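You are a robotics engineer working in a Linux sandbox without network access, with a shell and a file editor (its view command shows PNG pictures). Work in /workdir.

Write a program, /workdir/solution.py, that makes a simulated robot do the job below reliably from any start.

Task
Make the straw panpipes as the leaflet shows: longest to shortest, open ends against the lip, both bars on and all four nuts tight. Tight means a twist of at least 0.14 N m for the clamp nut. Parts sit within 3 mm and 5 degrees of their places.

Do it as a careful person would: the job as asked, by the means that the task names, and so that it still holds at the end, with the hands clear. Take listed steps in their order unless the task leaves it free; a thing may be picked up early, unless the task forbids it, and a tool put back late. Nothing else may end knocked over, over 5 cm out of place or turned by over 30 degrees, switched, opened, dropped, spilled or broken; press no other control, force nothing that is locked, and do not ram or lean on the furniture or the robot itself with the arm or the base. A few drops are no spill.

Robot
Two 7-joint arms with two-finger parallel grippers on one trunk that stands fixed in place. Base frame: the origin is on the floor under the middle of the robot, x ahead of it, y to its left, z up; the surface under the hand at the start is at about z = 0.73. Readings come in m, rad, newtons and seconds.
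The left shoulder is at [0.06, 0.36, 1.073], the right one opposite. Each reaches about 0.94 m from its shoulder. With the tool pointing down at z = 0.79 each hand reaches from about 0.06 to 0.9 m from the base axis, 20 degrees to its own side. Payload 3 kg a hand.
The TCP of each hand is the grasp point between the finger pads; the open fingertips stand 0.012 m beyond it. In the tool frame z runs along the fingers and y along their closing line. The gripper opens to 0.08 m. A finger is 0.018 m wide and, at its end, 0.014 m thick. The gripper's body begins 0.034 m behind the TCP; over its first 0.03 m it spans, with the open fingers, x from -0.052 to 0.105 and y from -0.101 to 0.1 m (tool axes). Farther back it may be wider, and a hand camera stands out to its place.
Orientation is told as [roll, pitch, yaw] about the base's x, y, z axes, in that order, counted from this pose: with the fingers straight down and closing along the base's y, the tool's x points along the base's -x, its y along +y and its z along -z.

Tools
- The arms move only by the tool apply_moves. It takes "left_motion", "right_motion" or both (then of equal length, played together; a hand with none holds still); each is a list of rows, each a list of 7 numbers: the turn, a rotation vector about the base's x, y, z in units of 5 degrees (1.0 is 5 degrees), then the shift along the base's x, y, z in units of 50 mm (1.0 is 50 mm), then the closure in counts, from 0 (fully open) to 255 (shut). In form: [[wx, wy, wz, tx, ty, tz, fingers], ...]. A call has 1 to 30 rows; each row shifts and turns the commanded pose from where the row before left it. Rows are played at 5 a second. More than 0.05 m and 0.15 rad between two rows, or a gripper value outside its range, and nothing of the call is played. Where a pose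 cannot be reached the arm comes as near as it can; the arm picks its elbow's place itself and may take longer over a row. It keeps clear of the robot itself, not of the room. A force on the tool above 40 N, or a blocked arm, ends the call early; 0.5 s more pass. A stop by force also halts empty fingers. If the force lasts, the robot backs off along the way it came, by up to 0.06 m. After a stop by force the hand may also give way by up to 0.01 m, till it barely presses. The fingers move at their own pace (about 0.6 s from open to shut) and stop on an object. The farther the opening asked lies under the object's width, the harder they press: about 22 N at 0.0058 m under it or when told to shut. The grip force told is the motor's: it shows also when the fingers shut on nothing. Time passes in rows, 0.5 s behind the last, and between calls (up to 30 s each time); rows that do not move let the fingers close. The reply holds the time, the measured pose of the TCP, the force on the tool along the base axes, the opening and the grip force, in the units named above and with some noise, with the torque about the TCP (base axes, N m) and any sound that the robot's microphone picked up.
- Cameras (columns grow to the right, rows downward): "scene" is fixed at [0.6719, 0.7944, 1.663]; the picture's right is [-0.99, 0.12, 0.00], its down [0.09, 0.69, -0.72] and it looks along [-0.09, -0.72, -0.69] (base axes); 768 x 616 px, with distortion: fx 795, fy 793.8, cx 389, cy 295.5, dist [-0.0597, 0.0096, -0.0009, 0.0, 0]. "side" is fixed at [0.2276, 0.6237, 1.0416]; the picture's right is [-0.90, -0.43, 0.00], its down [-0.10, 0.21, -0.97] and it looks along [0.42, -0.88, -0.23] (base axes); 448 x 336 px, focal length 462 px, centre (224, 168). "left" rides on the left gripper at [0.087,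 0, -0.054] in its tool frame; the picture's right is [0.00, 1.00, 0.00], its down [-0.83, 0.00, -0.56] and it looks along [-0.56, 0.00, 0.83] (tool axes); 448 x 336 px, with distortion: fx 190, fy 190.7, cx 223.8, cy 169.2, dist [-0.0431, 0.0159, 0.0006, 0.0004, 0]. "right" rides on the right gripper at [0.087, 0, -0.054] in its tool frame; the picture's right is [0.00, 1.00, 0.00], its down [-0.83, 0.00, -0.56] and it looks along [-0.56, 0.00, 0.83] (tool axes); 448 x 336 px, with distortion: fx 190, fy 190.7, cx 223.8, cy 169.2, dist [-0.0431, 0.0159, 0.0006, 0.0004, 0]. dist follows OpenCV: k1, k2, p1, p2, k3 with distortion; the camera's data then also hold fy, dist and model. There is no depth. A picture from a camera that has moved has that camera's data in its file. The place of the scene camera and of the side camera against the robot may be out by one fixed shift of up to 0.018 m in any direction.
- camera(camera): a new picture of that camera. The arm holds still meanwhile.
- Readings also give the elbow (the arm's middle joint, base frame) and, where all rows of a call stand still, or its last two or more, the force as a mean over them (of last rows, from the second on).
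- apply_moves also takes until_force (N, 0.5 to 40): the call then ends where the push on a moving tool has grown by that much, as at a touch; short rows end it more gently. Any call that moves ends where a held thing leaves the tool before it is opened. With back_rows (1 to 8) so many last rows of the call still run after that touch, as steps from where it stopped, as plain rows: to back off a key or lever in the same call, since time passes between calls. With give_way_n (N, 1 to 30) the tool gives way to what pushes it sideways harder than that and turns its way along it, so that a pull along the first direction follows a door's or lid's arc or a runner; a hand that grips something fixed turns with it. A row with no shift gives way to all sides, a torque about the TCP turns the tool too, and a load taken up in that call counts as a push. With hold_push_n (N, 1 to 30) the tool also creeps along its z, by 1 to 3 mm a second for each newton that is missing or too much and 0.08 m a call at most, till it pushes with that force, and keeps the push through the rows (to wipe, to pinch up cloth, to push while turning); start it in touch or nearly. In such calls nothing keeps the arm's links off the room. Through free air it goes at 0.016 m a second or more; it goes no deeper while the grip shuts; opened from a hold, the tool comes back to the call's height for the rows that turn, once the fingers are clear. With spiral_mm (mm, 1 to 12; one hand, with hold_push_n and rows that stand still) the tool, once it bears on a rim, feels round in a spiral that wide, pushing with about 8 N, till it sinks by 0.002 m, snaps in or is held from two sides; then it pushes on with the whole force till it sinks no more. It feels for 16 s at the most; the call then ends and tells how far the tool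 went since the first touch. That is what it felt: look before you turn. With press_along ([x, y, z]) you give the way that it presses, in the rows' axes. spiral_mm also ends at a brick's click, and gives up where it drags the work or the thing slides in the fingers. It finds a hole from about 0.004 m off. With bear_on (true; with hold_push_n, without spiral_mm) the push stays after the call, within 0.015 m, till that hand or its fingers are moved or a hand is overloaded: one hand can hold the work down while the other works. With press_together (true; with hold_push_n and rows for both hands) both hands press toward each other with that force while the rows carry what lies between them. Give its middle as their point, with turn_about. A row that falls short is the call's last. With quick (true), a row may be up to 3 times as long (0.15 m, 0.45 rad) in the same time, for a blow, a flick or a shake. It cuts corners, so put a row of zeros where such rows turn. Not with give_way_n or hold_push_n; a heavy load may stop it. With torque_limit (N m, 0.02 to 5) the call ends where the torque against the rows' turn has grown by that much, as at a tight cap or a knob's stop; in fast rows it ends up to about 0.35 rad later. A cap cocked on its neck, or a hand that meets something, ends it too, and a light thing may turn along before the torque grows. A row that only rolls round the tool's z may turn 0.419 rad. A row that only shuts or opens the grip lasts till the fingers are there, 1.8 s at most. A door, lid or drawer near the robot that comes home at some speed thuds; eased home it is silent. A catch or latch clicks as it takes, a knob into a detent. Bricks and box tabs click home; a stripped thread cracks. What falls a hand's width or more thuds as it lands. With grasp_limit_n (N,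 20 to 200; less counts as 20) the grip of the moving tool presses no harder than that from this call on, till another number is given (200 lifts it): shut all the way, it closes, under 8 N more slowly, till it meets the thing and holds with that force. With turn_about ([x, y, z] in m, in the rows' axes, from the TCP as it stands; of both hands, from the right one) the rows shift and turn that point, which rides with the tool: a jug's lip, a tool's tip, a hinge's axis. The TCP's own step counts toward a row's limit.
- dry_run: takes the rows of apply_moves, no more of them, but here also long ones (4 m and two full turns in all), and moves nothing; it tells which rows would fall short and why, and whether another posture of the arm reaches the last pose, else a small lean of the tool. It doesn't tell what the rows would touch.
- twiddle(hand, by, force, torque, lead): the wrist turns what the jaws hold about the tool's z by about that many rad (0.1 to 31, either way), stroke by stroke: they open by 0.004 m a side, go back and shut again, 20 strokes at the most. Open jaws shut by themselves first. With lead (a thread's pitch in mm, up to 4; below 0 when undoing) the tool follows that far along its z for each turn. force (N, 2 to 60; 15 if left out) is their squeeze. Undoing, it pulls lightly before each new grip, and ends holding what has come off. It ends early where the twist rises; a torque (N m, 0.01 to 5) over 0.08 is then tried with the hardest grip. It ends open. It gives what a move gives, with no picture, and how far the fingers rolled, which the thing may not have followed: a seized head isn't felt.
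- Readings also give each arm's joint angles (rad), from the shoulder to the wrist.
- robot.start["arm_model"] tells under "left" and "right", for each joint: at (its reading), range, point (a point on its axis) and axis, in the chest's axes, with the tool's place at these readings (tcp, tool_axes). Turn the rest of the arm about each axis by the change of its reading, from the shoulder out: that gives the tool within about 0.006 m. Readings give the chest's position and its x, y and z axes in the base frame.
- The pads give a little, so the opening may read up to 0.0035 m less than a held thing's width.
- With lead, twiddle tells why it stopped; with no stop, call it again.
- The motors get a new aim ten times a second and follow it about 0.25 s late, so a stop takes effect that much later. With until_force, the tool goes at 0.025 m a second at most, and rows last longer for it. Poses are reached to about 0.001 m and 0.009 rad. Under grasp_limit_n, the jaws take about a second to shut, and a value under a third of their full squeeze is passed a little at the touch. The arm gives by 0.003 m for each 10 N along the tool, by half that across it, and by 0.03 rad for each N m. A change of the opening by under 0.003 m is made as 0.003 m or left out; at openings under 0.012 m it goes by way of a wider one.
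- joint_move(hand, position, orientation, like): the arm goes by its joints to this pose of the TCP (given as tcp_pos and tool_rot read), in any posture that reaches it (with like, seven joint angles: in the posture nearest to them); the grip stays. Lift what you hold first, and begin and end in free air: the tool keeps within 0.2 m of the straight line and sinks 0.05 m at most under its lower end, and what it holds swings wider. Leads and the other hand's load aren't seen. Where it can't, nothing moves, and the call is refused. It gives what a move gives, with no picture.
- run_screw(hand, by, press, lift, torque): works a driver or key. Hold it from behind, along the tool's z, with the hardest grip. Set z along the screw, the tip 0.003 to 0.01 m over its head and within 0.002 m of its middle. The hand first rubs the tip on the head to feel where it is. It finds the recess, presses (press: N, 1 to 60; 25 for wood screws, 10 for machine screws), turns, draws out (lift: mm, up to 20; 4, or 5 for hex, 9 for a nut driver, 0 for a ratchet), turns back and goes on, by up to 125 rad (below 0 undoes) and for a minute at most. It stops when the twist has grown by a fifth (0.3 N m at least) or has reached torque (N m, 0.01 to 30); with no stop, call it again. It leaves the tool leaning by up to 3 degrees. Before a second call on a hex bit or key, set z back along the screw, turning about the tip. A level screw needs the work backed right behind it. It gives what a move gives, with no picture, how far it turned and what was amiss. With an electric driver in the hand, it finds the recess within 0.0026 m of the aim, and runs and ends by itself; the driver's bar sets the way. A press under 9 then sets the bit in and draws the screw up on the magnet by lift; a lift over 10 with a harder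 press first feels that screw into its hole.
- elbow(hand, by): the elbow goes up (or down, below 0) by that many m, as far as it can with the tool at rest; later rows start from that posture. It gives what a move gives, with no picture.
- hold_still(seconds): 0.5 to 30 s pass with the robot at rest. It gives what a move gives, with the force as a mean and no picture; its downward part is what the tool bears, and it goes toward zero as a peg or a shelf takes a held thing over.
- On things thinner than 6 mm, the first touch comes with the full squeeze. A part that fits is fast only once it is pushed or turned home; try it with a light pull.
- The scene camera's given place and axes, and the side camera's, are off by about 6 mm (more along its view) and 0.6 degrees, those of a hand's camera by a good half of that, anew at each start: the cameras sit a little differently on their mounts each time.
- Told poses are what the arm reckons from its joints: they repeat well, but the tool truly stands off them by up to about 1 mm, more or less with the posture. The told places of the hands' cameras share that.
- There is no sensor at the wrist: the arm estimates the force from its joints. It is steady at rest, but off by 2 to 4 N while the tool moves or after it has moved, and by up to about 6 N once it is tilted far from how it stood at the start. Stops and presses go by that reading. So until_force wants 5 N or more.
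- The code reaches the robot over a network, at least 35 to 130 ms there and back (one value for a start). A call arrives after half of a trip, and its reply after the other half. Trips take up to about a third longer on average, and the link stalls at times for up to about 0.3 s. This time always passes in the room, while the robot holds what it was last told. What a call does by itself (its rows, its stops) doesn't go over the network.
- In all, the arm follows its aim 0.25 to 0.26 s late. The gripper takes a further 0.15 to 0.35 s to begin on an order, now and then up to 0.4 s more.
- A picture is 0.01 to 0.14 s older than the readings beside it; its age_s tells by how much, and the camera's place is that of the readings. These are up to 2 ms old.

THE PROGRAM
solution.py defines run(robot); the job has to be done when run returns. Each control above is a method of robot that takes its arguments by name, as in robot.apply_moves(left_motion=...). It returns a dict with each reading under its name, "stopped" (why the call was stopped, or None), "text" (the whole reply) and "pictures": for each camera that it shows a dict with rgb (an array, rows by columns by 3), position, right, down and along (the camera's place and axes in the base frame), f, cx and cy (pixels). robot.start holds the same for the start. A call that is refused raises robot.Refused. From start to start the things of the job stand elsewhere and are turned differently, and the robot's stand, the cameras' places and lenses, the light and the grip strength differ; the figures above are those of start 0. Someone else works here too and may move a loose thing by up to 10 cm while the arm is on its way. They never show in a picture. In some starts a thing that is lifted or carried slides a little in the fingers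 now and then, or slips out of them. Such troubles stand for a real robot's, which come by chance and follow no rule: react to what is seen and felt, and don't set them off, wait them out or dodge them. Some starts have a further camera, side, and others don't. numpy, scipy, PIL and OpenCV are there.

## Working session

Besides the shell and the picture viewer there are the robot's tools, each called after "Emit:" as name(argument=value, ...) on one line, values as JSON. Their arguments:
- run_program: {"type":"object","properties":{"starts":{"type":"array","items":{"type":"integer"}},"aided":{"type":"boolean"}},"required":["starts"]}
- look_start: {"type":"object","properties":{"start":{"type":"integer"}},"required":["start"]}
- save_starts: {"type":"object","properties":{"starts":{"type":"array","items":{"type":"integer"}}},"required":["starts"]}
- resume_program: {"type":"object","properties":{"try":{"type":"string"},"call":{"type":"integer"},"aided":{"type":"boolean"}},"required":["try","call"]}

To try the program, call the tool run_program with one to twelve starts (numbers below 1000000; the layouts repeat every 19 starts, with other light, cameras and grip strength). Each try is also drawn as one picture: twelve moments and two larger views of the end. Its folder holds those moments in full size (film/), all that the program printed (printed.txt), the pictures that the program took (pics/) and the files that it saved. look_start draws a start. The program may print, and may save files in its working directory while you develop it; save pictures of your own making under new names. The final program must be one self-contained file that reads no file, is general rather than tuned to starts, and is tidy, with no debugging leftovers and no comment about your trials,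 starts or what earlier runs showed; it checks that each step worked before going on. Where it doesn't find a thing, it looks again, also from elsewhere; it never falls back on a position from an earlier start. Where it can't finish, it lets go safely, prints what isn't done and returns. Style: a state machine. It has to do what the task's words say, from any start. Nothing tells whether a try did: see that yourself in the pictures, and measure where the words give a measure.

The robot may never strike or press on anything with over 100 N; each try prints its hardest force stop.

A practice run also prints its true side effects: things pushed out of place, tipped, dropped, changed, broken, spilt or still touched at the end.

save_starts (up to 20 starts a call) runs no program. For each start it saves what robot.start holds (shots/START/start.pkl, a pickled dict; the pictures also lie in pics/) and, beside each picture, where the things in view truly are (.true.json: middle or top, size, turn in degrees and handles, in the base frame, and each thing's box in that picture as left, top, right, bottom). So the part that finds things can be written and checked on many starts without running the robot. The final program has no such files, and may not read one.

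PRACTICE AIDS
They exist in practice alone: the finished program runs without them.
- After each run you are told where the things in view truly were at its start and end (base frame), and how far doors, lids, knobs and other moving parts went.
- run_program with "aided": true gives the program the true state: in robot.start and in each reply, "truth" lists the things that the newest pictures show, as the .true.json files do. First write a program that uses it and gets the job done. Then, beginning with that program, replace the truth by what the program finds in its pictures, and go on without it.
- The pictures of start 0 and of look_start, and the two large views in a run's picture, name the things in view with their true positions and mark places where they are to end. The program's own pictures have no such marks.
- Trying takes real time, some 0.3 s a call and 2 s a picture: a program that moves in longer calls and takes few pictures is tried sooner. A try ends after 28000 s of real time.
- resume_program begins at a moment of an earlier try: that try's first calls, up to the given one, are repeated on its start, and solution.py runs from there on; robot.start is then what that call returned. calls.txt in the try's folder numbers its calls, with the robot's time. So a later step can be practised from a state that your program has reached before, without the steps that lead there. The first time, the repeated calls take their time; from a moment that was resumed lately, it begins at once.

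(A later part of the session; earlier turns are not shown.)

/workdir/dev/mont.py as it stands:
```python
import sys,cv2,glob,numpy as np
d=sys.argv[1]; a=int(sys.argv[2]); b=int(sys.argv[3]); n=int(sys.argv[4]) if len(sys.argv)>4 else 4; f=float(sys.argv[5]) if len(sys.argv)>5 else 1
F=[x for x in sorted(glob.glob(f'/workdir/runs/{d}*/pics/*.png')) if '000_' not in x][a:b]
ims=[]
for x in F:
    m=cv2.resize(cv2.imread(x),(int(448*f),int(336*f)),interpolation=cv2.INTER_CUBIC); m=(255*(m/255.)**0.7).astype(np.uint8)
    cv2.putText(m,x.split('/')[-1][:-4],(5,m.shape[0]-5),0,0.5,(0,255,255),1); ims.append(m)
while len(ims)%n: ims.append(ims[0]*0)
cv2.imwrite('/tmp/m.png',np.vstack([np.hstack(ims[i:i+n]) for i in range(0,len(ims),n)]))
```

```bash
cd /workdir; head -22 runs/007_start0/printed.txt | cut -c1-190; python3 dev/mont.py 007 0 12 4 1; tail -3 runs/007_start0/calls.txt
```

```text
go left [0.45 0.35 1.05] err [ 1.1 -0.4 -0.1] [0. 0. 0.] None F [-1.5, 1.7, 1.0] [-0.16, -0.14, -0.07] w 0.0801 0.1 1.34 2.1
go right [ 0.6825 -0.2203  0.866 ] err [-0.3662 -0.2618 -0.2658] [-3.7574  1.9341  1.3717] None F [-1.6, -1.2, 1.7] [0.21, -0.11, 0.08] w 0.0801 0.0 1.72 4.3
frame [ 632.5157 -220.4329  735.9658   -0.0368] 11 0.18075655854589204
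go right [ 0.6825 -0.2084  0.786 ] err [-0.9162 -0.3653  0.7342] [-3.994  3.008 -3.994] None F [-0.9, -0.6, 4.1] [0.06, 0.11, 0.13] w 0.0801 0.0 1.13 6.1
go right [ 0.6825 -0.2084  0.7505] err [ 0.3838 -0.6653 -0.2658] [-3.994  3.008 -3.994] None F [-1.5, -0.6, 2.0] [0.05, 0.01, 0.01] w 0.0801 0.0 1.3 7.5
go right [ 0.6705 -0.2084  0.7505] err [ 0.0838 -0.4657 -0.1658] [-3.996  2.008 -3.996] None F [1.2, -1.0, 1.4] [0.12, 0.18, 0.08] w 0.0801 0.0 1.27 8.9
go right [ 0.6615 -0.2084  0.7505] err [ 0.3838 -0.066   0.3342] [-3.996  2.008 -3.996] None F [0.3, -0.4, 1.4] [0.15, 0.03, 0.08] w 0.0801 0.0 1.51 10.2
go right [ 0.6525 -0.2084  0.7505] err [ 0.5838 -0.3664 -0.1658] [-3.997  3.004 -1.994] None F [1.3, -0.2, 1.3] [0.19, 0.2, 0.12] w 0.0801 0.1 1.93 11.6
go right [ 0.6435 -0.2084  0.7505] err [-0.0162 -0.1667  0.1342] [-3.994  3.008 -3.994] None F [0.5, -1.7, 0.9] [0.34, 0.08, 0.09] w 0.0801 0.0 2.13 12.8
go right [ 0.6465 -0.2084  0.7505] err [ 0.1838 -0.3666 -0.0658] [-3.994  3.008 -3.994] None F [-1.0, -1.1, 1.1] [0.19, 0.05, 0.07] w 0.0801 0.0 0.81 13.7
go right [ 0.6465 -0.2084  0.796 ] err [ 0.1838 -0.3666 -0.0658] [-3.994  3.008 -3.994] None F [-0.9, 0.1, -0.4] [0.06, 0.03, 0.02] w 0.0801 0.1 0.66 14.6
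go right [ 0.6465 -0.2204  0.866 ] err [ 0.1843 -0.0653 -0.1658] [ 1.8801 -2.0658 -0.6821] None F [-1.7, -2.0, 3.4] [0.33, -0.09, 0.07] w 0.0801 0.1 0.87 16.0
frame [ 597.2865 -219.756   735.9658   -2.4432] 11 0.20208273715017952
[{'name': 'clamp bar', 'centre': [0.529, -0.219, 0.748], 'size': [0.318, 0.016, 0.01], 'yaw': -90.0, 'tilt': 0, 'foot_top_z': [0.743, 0.753]}, {'name': 'clamp bar', 'centre': [0.573, -0.219,
[{'name': 'panpipe frame', 'centre': [0.688, -0.219, 0.752], 'size': [0.324, 0.203, 0.045], 'yaw': -90.0, 'tilt': 0, 'foot_top_z': [0.73, 0.775]}]
go right [ 0.529  -0.2195  0.8   ] err [ 0.2 -0.1 -0.1] [-0.0036 -4.     -1.7963] None F [-2.2, -0.3, 1.1] [0.02, -0.12, 0.13] w 0.0297 0.0 2.17 20.1
go right [ 0.529  -0.2195  0.757 ] err [ 0.   0.2 -0.3] [-2.0038 -1.9962 -3.7943] None F [-1.4, 1.1, 2.2] [-0.09, -0.03, 0.22] w 0.0297 0.1 0.79 21.3
go right [ 0.529  -0.2195  0.757 ] err [ 0.   0.4 -0.2] [-2.0038 -1.9962 -3.7943] None F [-1.2, 1.0, 2.2] [-0.11, -0.03, 0.22] w 0.0154 22.1 1.09 22.5
hold [ 0.   0.4 -0.2] [-1.0018 -1.9991 -1.7953] F [-1.2, 0.8, 2.7] [-0.16, 0.0, 0.2] 23.6
go right [ 0.529  -0.2195  0.8   ] err [-0.3  0.  -0.4] [-1.0018 -1.9991 -1.7953] None F [0.4, 0.8, 1.5] [-0.05, 0.1, 0.16] w 0.0154 22.3 1.25 24.7
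hold [-0.1  0.  -0.6] [-1.0018 -1.9991 -1.7953] F [0.4, 1.1, 1.7] [-0.08, 0.11, 0.17] 25.8
go right [ 0.6269 -0.2198  0.8   ] err [-0.0865  0.2283 -0.7   ] [ 0.      0.     -0.3531] None F [-2.2, -1.1, -1.6] [0.09, -0.08, 0.17] w 0.0154 21.9 1.24 27.1
32 33.1 s camera
33 36.6 s apply_moves
34 36.7 s camera
```

View /tmp/m.png

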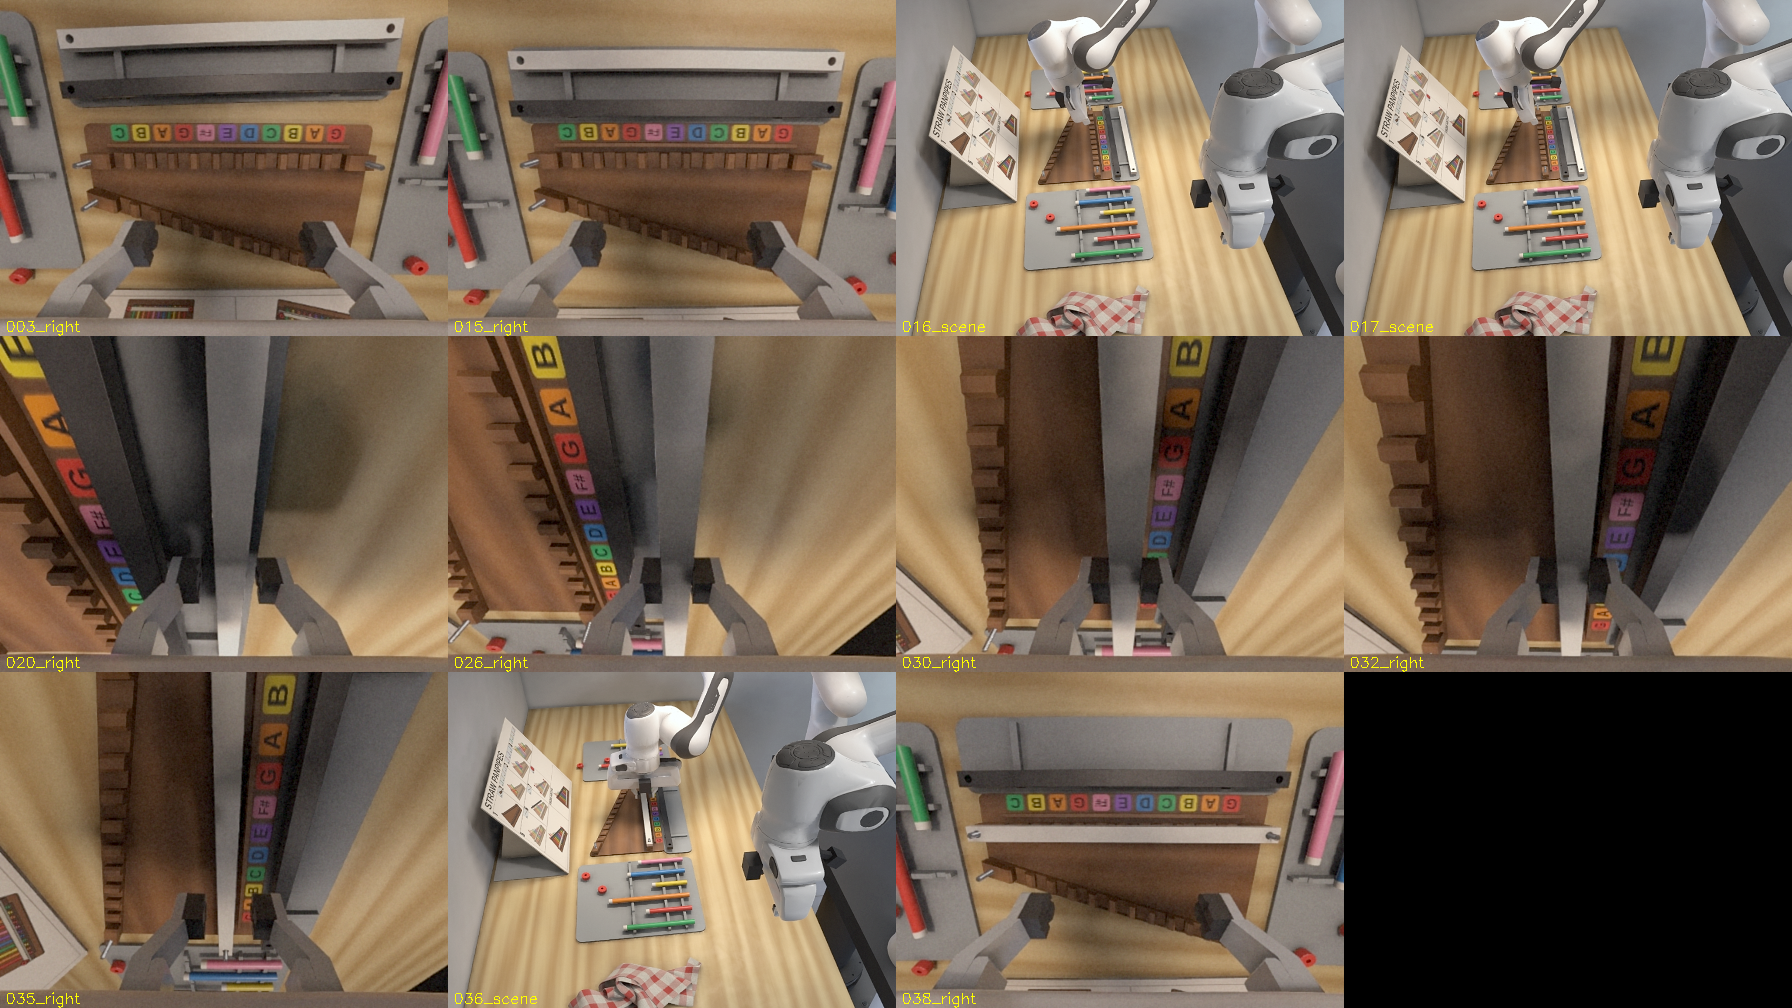

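```bash
cd /workdir; ls; ls dev runs; cat solution.py; cat dev/ex.py dev/ex2.py
```

```text
dev
pics
runs
shots
solution.py
start0
dev:
c0.npy
c1.npy
ex.py
ex2.py
geo.py
mont.py

runs:
002_start0
003_start0
004_start0
005_start0
006_start0
007_start0
exec(open('/workdir/dev/ex2.py').read())
def run(robot):
    a=A(robot); h='right'; V=rot(0,0,0)
    a.go('left',[0.45,0.35,1.05],V)
    f=frame(a,C1[6:].copy())
    go2(a,h,place(f,[0.050,0.012,0.05]),V,0); go2(a,h,place(f,[0.050,0.012,0.0145]),V,0,step=0.01)
    for k in range(1,5): go2(a,h,place(f,[0.047-0.009*k,0.012,0.0145]),V,0,step=0.003)
    go2(a,h,place(f,[0.050-0.036,0.012,0.0145]),V,0);go2(a,h,place(f,[0.050-0.036,0.012,0.06]),V,0)
    f[0]-=0.036; f=frame(a,f)
    B=truth(a,'bar'); truth(a,'frame')
    b=min(B,key=lambda t:t['size'][0]); c=b['centre']; yaw=b['yaw']+180
    R=rot(0,0,yaw)
    go2(a,h,[c[0],c[1]-0.0005,0.80],R,G(0.03)); go2(a,h,[c[0],c[1]-0.0005,0.757],R,G(0.03),step=0.015); a.cam(h)
    a.grip(h,255); a.hold(h,0.5)
    go2(a,h,[c[0],c[1]-0.0005,0.80],R,255,step=0.015); a.hold(h,0.5); a.cam(h)
    R=rot(0,0,90+np.degrees(f[3])); q=place(f,[0.0296,0,0])
    go2(a,h,[*q[:2],0.80],R,255); go2(a,h,[*q[:2],0.792],R,255,step=0.004);a.cam(h)
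    go2(a,h,[*q[:2],0.769],R,255,step=0.003,until_force=6); a.cam(h)
    a.grip(h,G(0.024)); go2(a,h,[*q[:2],0.82],R,G(0.024)); a.cam(h)
    truth(a,'bar'); f=frame(a,f)
    pickle.dump((a.pics,f),open('pics4.pkl','wb'))
import numpy as np, time, pickle
from scipy.spatial.transform import Rotation as Ro
np.set_printoptions(precision=4,suppress=True,linewidth=160)
R0=np.diag([-1.,1,-1])
def rot(r,p,y): return Ro.from_euler('xyz',[r,p,y],degrees=True).as_matrix()@R0
class A:
    def __init__(s,robot):
        s.r=robot; s.last=robot.start; s.n=0; s.pics=[]
        s.cmd={h:s.pose(h) for h in('left','right')}
    def pose(s,h): return np.array(s.last[h+'_tcp_pos']), Ro.from_euler('xyz',s.last[h+'_tool_rot']).as_matrix()@R0
    def err(s,h):
        p,R=s.pose(h); return (p-s.cmd[h][0])*1000, Ro.from_matrix(R@s.cmd[h][1].T).as_rotvec()*1000
    def go(s,h,p,R,g=0,tail=0,step=0.04,**k):
        p0,Ra=s.cmd[h]; d=np.array(p)-p0; w=Ro.from_matrix(R@Ra.T).as_rotvec()
        n=int(max(1,np.ceil(np.linalg.norm(d)/step),np.ceil(np.linalg.norm(w)/0.12)))
        rows=[[*(w/n/np.radians(5)),*(d/n/0.05),g]]*n+[[0]*6+[g]]*tail
        t=time.time(); s.last=s.r.apply_moves(**{h+'_motion':[list(map(float,r)) for r in rows]},**k)
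        s.cmd[h]=(np.array(p,float),R)
        print('go',h,np.round(p,4),'err',*s.err(h),s.last['stopped'],'F',s.last[h+'_contact_force'],s.last[h+'_torque'],'w',s.last[h+'_grip_width'],s.last[h+'_gripper_force'],round(time.time()-t,2),s.last['t'])
    def hold(s,h,t):
        s.last=s.r.hold_still(seconds=t); print('hold',*s.err(h),'F',s.last[h+'_contact_force'],s.last[h+'_torque'],s.last['t'])
    def cam(s,h):
        r=s.r.camera(camera=h); s.pics.append((h,r['pictures'][h],s.last))
    def sync(s,h): s.cmd[h]=s.pose(h)
    def grip(s,h,g,**k): s.go(h,*s.cmd[h],g,**k)
def G(w): return float(np.clip(255*(1-w/0.08),0,255))
exec(open('/workdir/dev/geo.py').read())
exec(open('/workdir/dev/ex.py').read())
C1=np.load('/workdir/dev/c1.npy')
STUD=np.array([[29.6,147.6,39],[29.6,-147.6,39],[173.2,147.6,39],[74.7,-147.6,39]])/1000
def go2(a,h,p,R,g,**k):
    a.go(h,p,R,g,**k)
    if a.last['stopped']: a.sync(h)
def frame(a,f,g=0):
    h='right'; go2(a,h,place(f,[0.05,0,0.13]),rot(0,20,0),g,tail=1); a.cam(h); v=HView(a.pics[-1][1],a.last,h,C1[:6])
    best=None
    for dx in np.arange(-0.004,0.0041,0.002):
      for dy in (-0.002,0,0.002):
        f0=np.array(f)+[dx,dy,0,0]; o=letters(v,f0)
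        if best is None or len(o)>len(best[1]): best=(f0,o)
    f,o=best
    for it in range(2):
        r=least_squares(lambda p:np.concatenate([v.proj(place([p[0],p[1],f[2],p[2]],LAB[k]))-uv for k,uv in o]),f[[0,1,3]],loss='soft_l1',f_scale=0.3,x_scale=1e-3)
        f[[0,1,3]]=r.x; o=letters(v,f)
    print('frame',f*1000,len(o),r.cost); return f
def truth(a,name):
    T=a.r.camera(camera='scene')['truth']; T=[t for t in T if name in t['name']]; print(T); return T
```

```bash
cd /workdir; cat dev/geo.py; cat dev/mont.py; cat runs/007_start0/calls.txt | cut -c1-200; cat runs/007_start0/printed.txt | tail -40
```

```text
import numpy as np, cv2, pickle, json
from scipy.spatial.transform import Rotation as Ro
from scipy.optimize import least_squares
from scipy.ndimage import map_coordinates
np.set_printoptions(precision=4,suppress=True,linewidth=170)
R0=np.diag([-1.,1,-1])
class View:
    def __init__(s,pic,corr=None):
        s.rgb=np.asarray(pic['rgb']); s.pic=pic
        R=np.array([pic['right'],pic['down'],pic['along']],float).T
        u,_,vt=np.linalg.svd(R); s.R0=u@vt; s.C0=np.array(pic['position'],float)
        s.f=np.array([pic['f'],pic.get('fy',pic['f'])]); s.c=np.array([pic['cx'],pic['cy']])
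        s.k=np.array(pic.get('dist',[0]*5),float); s.set(np.zeros(6) if corr is None else corr)
    def set(s,c): s.C=s.C0+s.R0@c[:3]; s.R=s.R0@Ro.from_rotvec(c[3:6]).as_matrix(); return s
    def proj(s,X):
        P=(np.asarray(X,float)-s.C)@s.R; z=np.maximum(P[...,2],1e-4); x=P[...,0]/z; y=P[...,1]/z
        r2=np.minimum(x*x+y*y,9); k1,k2,p1,p2,k3=s.k; g=1+r2*(k1+r2*(k2+r2*k3))
        return np.stack([x*g+2*p1*x*y+p2*(r2+2*x*x),y*g+p1*(r2+2*y*y)+2*p2*x*y],-1)*s.f+s.c
    def ray(s,uv):
        K=np.array([[s.f[0],0,s.c[0]],[0,s.f[1],s.c[1]],[0,0,1]])
        n=cv2.undistortPointsIter(np.asarray(uv,float).reshape(-1,1,2),K,s.k,None,None,(3,30,1e-9)).reshape(-1,2)
        d=np.c_[n,np.ones(len(n))]@s.R.T; return d/np.linalg.norm(d,axis=1)[:,None]
    def plane(s,uv,z):
        d=s.ray(uv); return s.C+d*((z-s.C[2])/d[:,2])[:,None]
    def ortho(s,x0,x1,y0,y1,z,res):
        X,Y=np.meshgrid(np.arange(x1,x0,-res),np.arange(y1,y0,-res),indexing='ij')
        uv=s.proj(np.stack([X,Y,X*0+z],-1)).astype(np.float32)
        return cv2.remap(s.rgb,uv[...,0],uv[...,1],cv2.INTER_CUBIC)
def gam(m,g=0.6): return (255*(m/255.)**g).astype(np.uint8)
def save(n,m): cv2.imwrite(n,np.ascontiguousarray(m[...,::-1]) if m.ndim==3 else m)
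def sample(v,X):
    uv=v.proj(X).astype(np.float32); sh=uv.shape[:-1]
    m=uv.reshape(sh[0],-1,2)
    return cv2.remap(v.rgb.astype(np.float32),m[...,0],m[...,1],cv2.INTER_CUBIC,borderMode=cv2.BORDER_CONSTANT,borderValue=(np.nan,)*3).reshape(*sh,3)
def crossing(s,prof,s0,reach):
    """place where colour passes from inside (low s) to outside near s0"""
    for it in range(2):
        a=prof[(s>s0-reach)&(s<s0-0.6*reach)].mean(0); b=prof[(s>s0+0.6*reach)&(s<s0+reach)].mean(0)
        d=a-b; t=(prof-b)@d/(d@d+1e-9)
        w=np.abs(s-s0)<reach
        i=np.where(w[:-1]&(t[:-1]>=0.5)&(t[1:]<0.5))[0]
        if not len(i): return np.nan
        i=i[np.argmin(np.abs(s[i]-s0))]; s0=s[i]+(s[i+1]-s[i])*(t[i]-.5)/(t[i]-t[i+1])
    return s0
def label_centre(v,c,ex,ey):
    c=np.array(c,float); s=np.arange(0.004,0.0145,0.0002); b=np.linspace(-0.006,0.006,13); size=[0,0]
    for it in range(3):
        for j,(e,o) in enumerate(((ex,ey),(ey,ex))):
            r=[]
            for sg in(1,-1):
                p=sample(v,c+sg*s[:,None,None]*e+b[None,:,None]*o).mean(1)
                if np.isnan(p).any(): return None
                r.append(crossing(s,p,0.0095,0.0022))
            if np.isnan(r).any(): return None
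            c=c+e*(r[0]-r[1])/2; size[j]=sum(r)
    return c,size
def grid(m,x1,y1,res,t,gain=1.5):
    m=gam(np.clip(m*gain,0,255),0.7).copy()
    for x in np.arange(np.floor(x1*100)/100,x1-m.shape[0]*res,-0.01):
        r=int(round((x1-x)/res)); m[r:r+1,:8]=(0,255,255); cv2.putText(m,'%d'%round(x*1000),(10,r+4),0,0.35,(0,255,255),1)
    for y in np.arange(np.floor(y1*100)/100,y1-m.shape[1]*res,-0.01):
        r=int(round((y1-y)/res)); m[:8,r:r+1]=(0,255,255); cv2.putText(m,'%d'%round(-y*1000),(r-10,20),0,0.35,(0,255,255),1)
    cv2.putText(m,t,(100,m.shape[0]-8),0,0.5,(255,255,255),1)
    return m
from scipy.ndimage import gaussian_filter1d
def unit(a): return a/np.linalg.norm(a,axis=-1,keepdims=True)
def edge_px(v,uv,n,reach,along=1.5):
    """strongest colour step within reach px of uv along n"""
    s=np.arange(-reach-2,reach+2.01,0.25); t=n[:,::-1]*[1,-1]
    img=v.rgb.astype(np.float32); pr=0
    for b in(-along,0,along):
        m=(uv[:,None]+s[None,:,None]*n[:,None]+b*t[:,None]).astype(np.float32)
        pr=pr+cv2.remap(img,m[...,0],m[...,1],cv2.INTER_CUBIC,borderMode=cv2.BORDER_CONSTANT,borderValue=(np.nan,)*3)/3
    g=gaussian_filter1d(pr,3,axis=1,order=1)*4
    gm=g.mean(-1,keepdims=True); e=np.sqrt(((g-gm)**2).sum(-1)+0.1*3*gm[...,0]**2)
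    ok=~np.isnan(e).any(1); e=np.nan_to_num(e)
    i=8+np.argmax(e[:,8:-8],1); r=np.arange(len(uv)); a,b,c=e[r,i-1],e[r,i],e[r,i+1]
    ok&=(b>=a)&(b>=c)&(b>2)
    o=s[i]+0.25*0.5*(a-c)/np.minimum(a-2*b+c,-1e-9)
    return uv+np.where(ok,o,0)[:,None]*n,ok,b
def axis(p): return np.array([np.cos(p[3])*np.cos(p[4]),np.sin(p[3])*np.cos(p[4]),np.sin(p[4])])
def fit_straw(v,p,L,spans,r=0.006,plug=False):
    p=np.array(p,float)
    for reach in(6,3,2):
        d=axis(p); s=np.concatenate([np.arange(a,b,0.002) for a,b in spans]); X=p[:3]+s[:,None]*d
        w=v.C-p[:3]; w=w-d*(w@d); D=np.linalg.norm(w); w/=D; n=np.cross(d,w); rays=[];sg=[]
        for k in(1,-1):
            S=X+r*(k*n*np.sqrt(1-(r/D)**2)+w*r/D); uv=v.proj(S); t=unit(v.proj(S+d*1e-4)-uv)
            q,ok,_=edge_px(v,uv,t[:,::-1]*[1,-1],reach); rays.append(v.ray(q[ok])); sg+=[k]*ok.sum()
        rays=np.vstack(rays); sg=np.array(sg)
        side=-1 if (v.C-p[:3])@d<0 else 1
        E=p[:3]+side*r*w; uv=v.proj(E[None]); t=unit(v.proj(E[None]+d*1e-4)-uv); q,ok,_=edge_px(v,uv,t,reach,0.7); er=v.ray(q)[0]
        def res(p):
            d=axis(p); m=unit(np.cross(rays,d)); w=v.C-p[:3]; w=unit(w-d*(w@d)); m*=np.sign(m@np.cross(d,w))[:,None]
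            E=p[:3]+side*r*w-v.C; k=unit(np.cross(er,np.cross(d,w)))
            return np.r_[m@(v.C-p[:3])-sg*r,3*E@k]*1000
        o=least_squares(res,p,loss='soft_l1',f_scale=0.1,x_scale=[1e-3]*3+[1e-2]*2); p=o.x
    return p,np.median(np.abs(o.fun)),len(rays)
def letter_centre(v,c,ex,ey):
    c=np.array(c,float); s=np.arange(-0.0075,0.00751,0.0003); A,B=np.meshgrid(s,s,indexing='ij')
    rim=np.maximum(abs(A),abs(B)); band=(rim>0.0064)&(np.hypot(A,B)<0.0092); win=np.clip((0.0075-rim)/0.001,0,1)*np.clip((0.0092-np.hypot(A,B))/0.001,0,1)
    for it in range(4):
        p=sample(v,c+A[...,None]*ex+B[...,None]*ey)
        if np.isnan(p).any(): return None
        col=np.median(p[band],0); g=p@col/(col@col)
        M=np.stack([A*0+1,A*100,B*100],-1); k=np.linalg.lstsq(M[band],g[band],rcond=None)[0]
        d=1-g/(M@k if it else 1); top=np.percentile(d,95); w=np.clip(d-0.2*top,0,None)*win
        if top<0.1: return None
        o=np.array([(w*A).sum(),(w*B).sum()])/w.sum(); c=c+o[0]*ex+o[1]*ey
    return c,top,col
a_=np.radians(34.18)
MOUNT=np.array([[0,1,0],[-np.cos(a_),0,-np.sin(a_)],[-np.sin(a_),0,np.cos(a_)]]).T
def HView(pic,st,h,corr=None):
    v=View(pic); v.Rt=v.R0@MOUNT.T; v.tcp=np.array(st[h+'_tcp_pos']); v.C0=v.tcp+v.Rt@[0.087,0,-0.054]
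    return v.set(np.zeros(6) if corr is None else corr)
LET=[0,1,2,3,4,5,6,0,1,2,3]
LOFF=np.array([[-0.12,-0.27,0.03,0.08,0.05,-0.08,0.30],[0.44,0.19,0.56,0.92,0.58,0.99,0.66]]).T[LET]/1000
LAB=np.c_[LOFF[:,0],0.12-0.024*np.arange(11)+LOFF[:,1],np.zeros(11)]
def place(p,X): return np.asarray(X)@Ro.from_euler('z',p[3]).as_matrix().T+p[:3]
def letters(v,f):
    R=Ro.from_euler('z',f[3]).as_matrix(); o=[]
    for k,c in enumerate(place(f,LAB)):
        q=letter_centre(v,c,R[:,0],R[:,1])
        if q is not None and np.linalg.norm(q[0]-c)<0.0025: o.append((k,v.proj(q[0])))
    return o
import sys,cv2,glob,numpy as np
d=sys.argv[1]; a=int(sys.argv[2]); b=int(sys.argv[3]); n=int(sys.argv[4]) if len(sys.argv)>4 else 4; f=float(sys.argv[5]) if len(sys.argv)>5 else 1
F=[x for x in sorted(glob.glob(f'/workdir/runs/{d}*/pics/*.png')) if '000_' not in x][a:b]
ims=[]
for x in F:
    m=cv2.resize(cv2.imread(x),(int(448*f),int(336*f)),interpolation=cv2.INTER_CUBIC); m=(255*(m/255.)**0.7).astype(np.uint8)
    cv2.putText(m,x.split('/')[-1][:-4],(5,m.shape[0]-5),0,0.5,(0,255,255),1); ims.append(m)
while len(ims)%n: ims.append(ims[0]*0)
cv2.imwrite('/tmp/m.png',np.vstack([np.hstack(ims[i:i+n]) for i in range(0,len(ims),n)]))
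1 2.1 s apply_moves
2 4.3 s apply_moves
3 4.3 s camera
4 6.1 s apply_moves
5 7.5 s apply_moves
6 8.9 s apply_moves
7 10.2 s apply_moves
8 11.6 s apply_moves
9 12.8 s apply_moves
10 13.7 s apply_moves
11 14.6 s apply_moves
12 16.0 s apply_moves
13 16.1 s camera
14 16.6 s camera
15 16.7 s camera
16 20.1 s apply_moves
17 21.3 s apply_moves
18 21.3 s camera
19 22.5 s apply_moves
20 23.6 s hold_still
21 24.7 s apply_moves
22 25.8 s hold_still
23 26.0 s camera
24 27.1 s apply_moves
25 28.3 s apply_moves
26 28.4 s camera
27 30.5 s apply_moves
28 30.6 s camera
29 32.0 s apply_moves
30 32.9 s apply_moves
31 33.0 s camera
32 33.1 s camera
33 36.6 s apply_moves
34 36.7 s camera
go left [0.45 0.35 1.05] err [ 1.1 -0.4 -0.1] [0. 0. 0.] None F [-1.5, 1.7, 1.0] [-0.16, -0.14, -0.07] w 0.0801 0.1 1.34 2.1
go right [ 0.6825 -0.2203  0.866 ] err [-0.3662 -0.2618 -0.2658] [-3.7574  1.9341  1.3717] None F [-1.6, -1.2, 1.7] [0.21, -0.11, 0.08] w 0.0801 0.0 1.72 4.3
frame [ 632.5157 -220.4329  735.9658   -0.0368] 11 0.18075655854589204
go right [ 0.6825 -0.2084  0.786 ] err [-0.9162 -0.3653  0.7342] [-3.994  3.008 -3.994] None F [-0.9, -0.6, 4.1] [0.06, 0.11, 0.13] w 0.0801 0.0 1.13 6.1
go right [ 0.6825 -0.2084  0.7505] err [ 0.3838 -0.6653 -0.2658] [-3.994  3.008 -3.994] None F [-1.5, -0.6, 2.0] [0.05, 0.01, 0.01] w 0.0801 0.0 1.3 7.5
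go right [ 0.6705 -0.2084  0.7505] err [ 0.0838 -0.4657 -0.1658] [-3.996  2.008 -3.996] None F [1.2, -1.0, 1.4] [0.12, 0.18, 0.08] w 0.0801 0.0 1.27 8.9
go right [ 0.6615 -0.2084  0.7505] err [ 0.3838 -0.066   0.3342] [-3.996  2.008 -3.996] None F [0.3, -0.4, 1.4] [0.15, 0.03, 0.08] w 0.0801 0.0 1.51 10.2
go right [ 0.6525 -0.2084  0.7505] err [ 0.5838 -0.3664 -0.1658] [-3.997  3.004 -1.994] None F [1.3, -0.2, 1.3] [0.19, 0.2, 0.12] w 0.0801 0.1 1.93 11.6
go right [ 0.6435 -0.2084  0.7505] err [-0.0162 -0.1667  0.1342] [-3.994  3.008 -3.994] None F [0.5, -1.7, 0.9] [0.34, 0.08, 0.09] w 0.0801 0.0 2.13 12.8
go right [ 0.6465 -0.2084  0.7505] err [ 0.1838 -0.3666 -0.0658] [-3.994  3.008 -3.994] None F [-1.0, -1.1, 1.1] [0.19, 0.05, 0.07] w 0.0801 0.0 0.81 13.7
go right [ 0.6465 -0.2084  0.796 ] err [ 0.1838 -0.3666 -0.0658] [-3.994  3.008 -3.994] None F [-0.9, 0.1, -0.4] [0.06, 0.03, 0.02] w 0.0801 0.1 0.66 14.6
go right [ 0.6465 -0.2204  0.866 ] err [ 0.1843 -0.0653 -0.1658] [ 1.8801 -2.0658 -0.6821] None F [-1.7, -2.0, 3.4] [0.33, -0.09, 0.07] w 0.0801 0.1 0.87 16.0
frame [ 597.2865 -219.756   735.9658   -2.4432] 11 0.20208273715017952
[{'name': 'clamp bar', 'centre': [0.529, -0.219, 0.748], 'size': [0.318, 0.016, 0.01], 'yaw': -90.0, 'tilt': 0, 'foot_top_z': [0.743, 0.753]}, {'name': 'clamp bar', 'centre': [0.573, -0.219, 0.748], 'size': [0.334, 0.016, 0.01], 'yaw': -90.0, 'tilt': 0, 'foot_top_z': [0.743, 0.753]}]
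[{'name': 'panpipe frame', 'centre': [0.688, -0.219, 0.752], 'size': [0.324, 0.203, 0.045], 'yaw': -90.0, 'tilt': 0, 'foot_top_z': [0.73, 0.775]}]
go right [ 0.529  -0.2195  0.8   ] err [ 0.2 -0.1 -0.1] [-0.0036 -4.     -1.7963] None F [-2.2, -0.3, 1.1] [0.02, -0.12, 0.13] w 0.0297 0.0 2.17 20.1
go right [ 0.529  -0.2195  0.757 ] err [ 0.   0.2 -0.3] [-2.0038 -1.9962 -3.7943] None F [-1.4, 1.1, 2.2] [-0.09, -0.03, 0.22] w 0.0297 0.1 0.79 21.3
go right [ 0.529  -0.2195  0.757 ] err [ 0.   0.4 -0.2] [-2.0038 -1.9962 -3.7943] None F [-1.2, 1.0, 2.2] [-0.11, -0.03, 0.22] w 0.0154 22.1 1.09 22.5
hold [ 0.   0.4 -0.2] [-1.0018 -1.9991 -1.7953] F [-1.2, 0.8, 2.7] [-0.16, 0.0, 0.2] 23.6
go right [ 0.529  -0.2195  0.8   ] err [-0.3  0.  -0.4] [-1.0018 -1.9991 -1.7953] None F [0.4, 0.8, 1.5] [-0.05, 0.1, 0.16] w 0.0154 22.3 1.25 24.7
hold [-0.1  0.  -0.6] [-1.0018 -1.9991 -1.7953] F [0.4, 1.1, 1.7] [-0.08, 0.11, 0.17] 25.8
go right [ 0.6269 -0.2198  0.8   ] err [-0.0865  0.2283 -0.7   ] [ 0.      0.     -0.3531] None F [-2.2, -1.1, -1.6] [0.09, -0.08, 0.17] w 0.0154 21.9 1.24 27.1
go right [ 0.6269 -0.2198  0.792 ] err [-0.1865  0.2283 -0.2   ] [-0.0042 -2.      0.6469] None F [-0.4, -0.5, -0.2] [0.04, 0.11, 0.13] w 0.0154 21.9 1.08 28.3
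go right [ 0.6269 -0.2198  0.769 ] err [ 0.5135  0.1283 -0.6   ] [-2.0042 -1.9958  0.6489] None F [-1.2, -0.2, 0.4] [0.08, -0.02, 0.16] w 0.0154 21.5 2.24 30.5
go right [ 0.6269 -0.2198  0.769 ] err [-0.1865  0.4283 -0.6   ] [-2.0042 -1.9958  0.6489] None F [-1.0, 0.3, 0.2] [0.04, -0.03, 0.15] w 0.0241 0.1 1.13 32.0
go right [ 0.6269 -0.2198  0.82  ] err [-0.5865 -0.2717 -0.7   ] [-2.0042 -1.9958  0.6489] None F [-0.9, -0.4, 1.9] [0.12, -0.03, 0.06] w 0.0241 0.0 0.68 32.9
[{'name': 'clamp bar', 'centre': [0.627, -0.22, 0.759], 'size': [0.318, 0.016, 0.01], 'yaw': -90.0, 'tilt': 0, 'foot_top_z': [0.754, 0.764]}, {'name': 'clamp bar', 'centre': [0.573, -0.219, 0.748], 'size': [0.334, 0.016, 0.01], 'yaw': -90.0, 'tilt': 0, 'foot_top_z': [0.743, 0.753]}]
go right [ 0.6473 -0.2199  0.866 ] err [1.0136 0.2782 0.1342] [-1.8811 -2.0649 -0.3179] None F [-2.1, -1.6, 2.2] [0.22, -0.14, -0.06] w 0.0798 0.1 2.12 36.6
frame [ 597.1597 -219.512   735.9658   -2.8164] 11 0.1597533394438442
```

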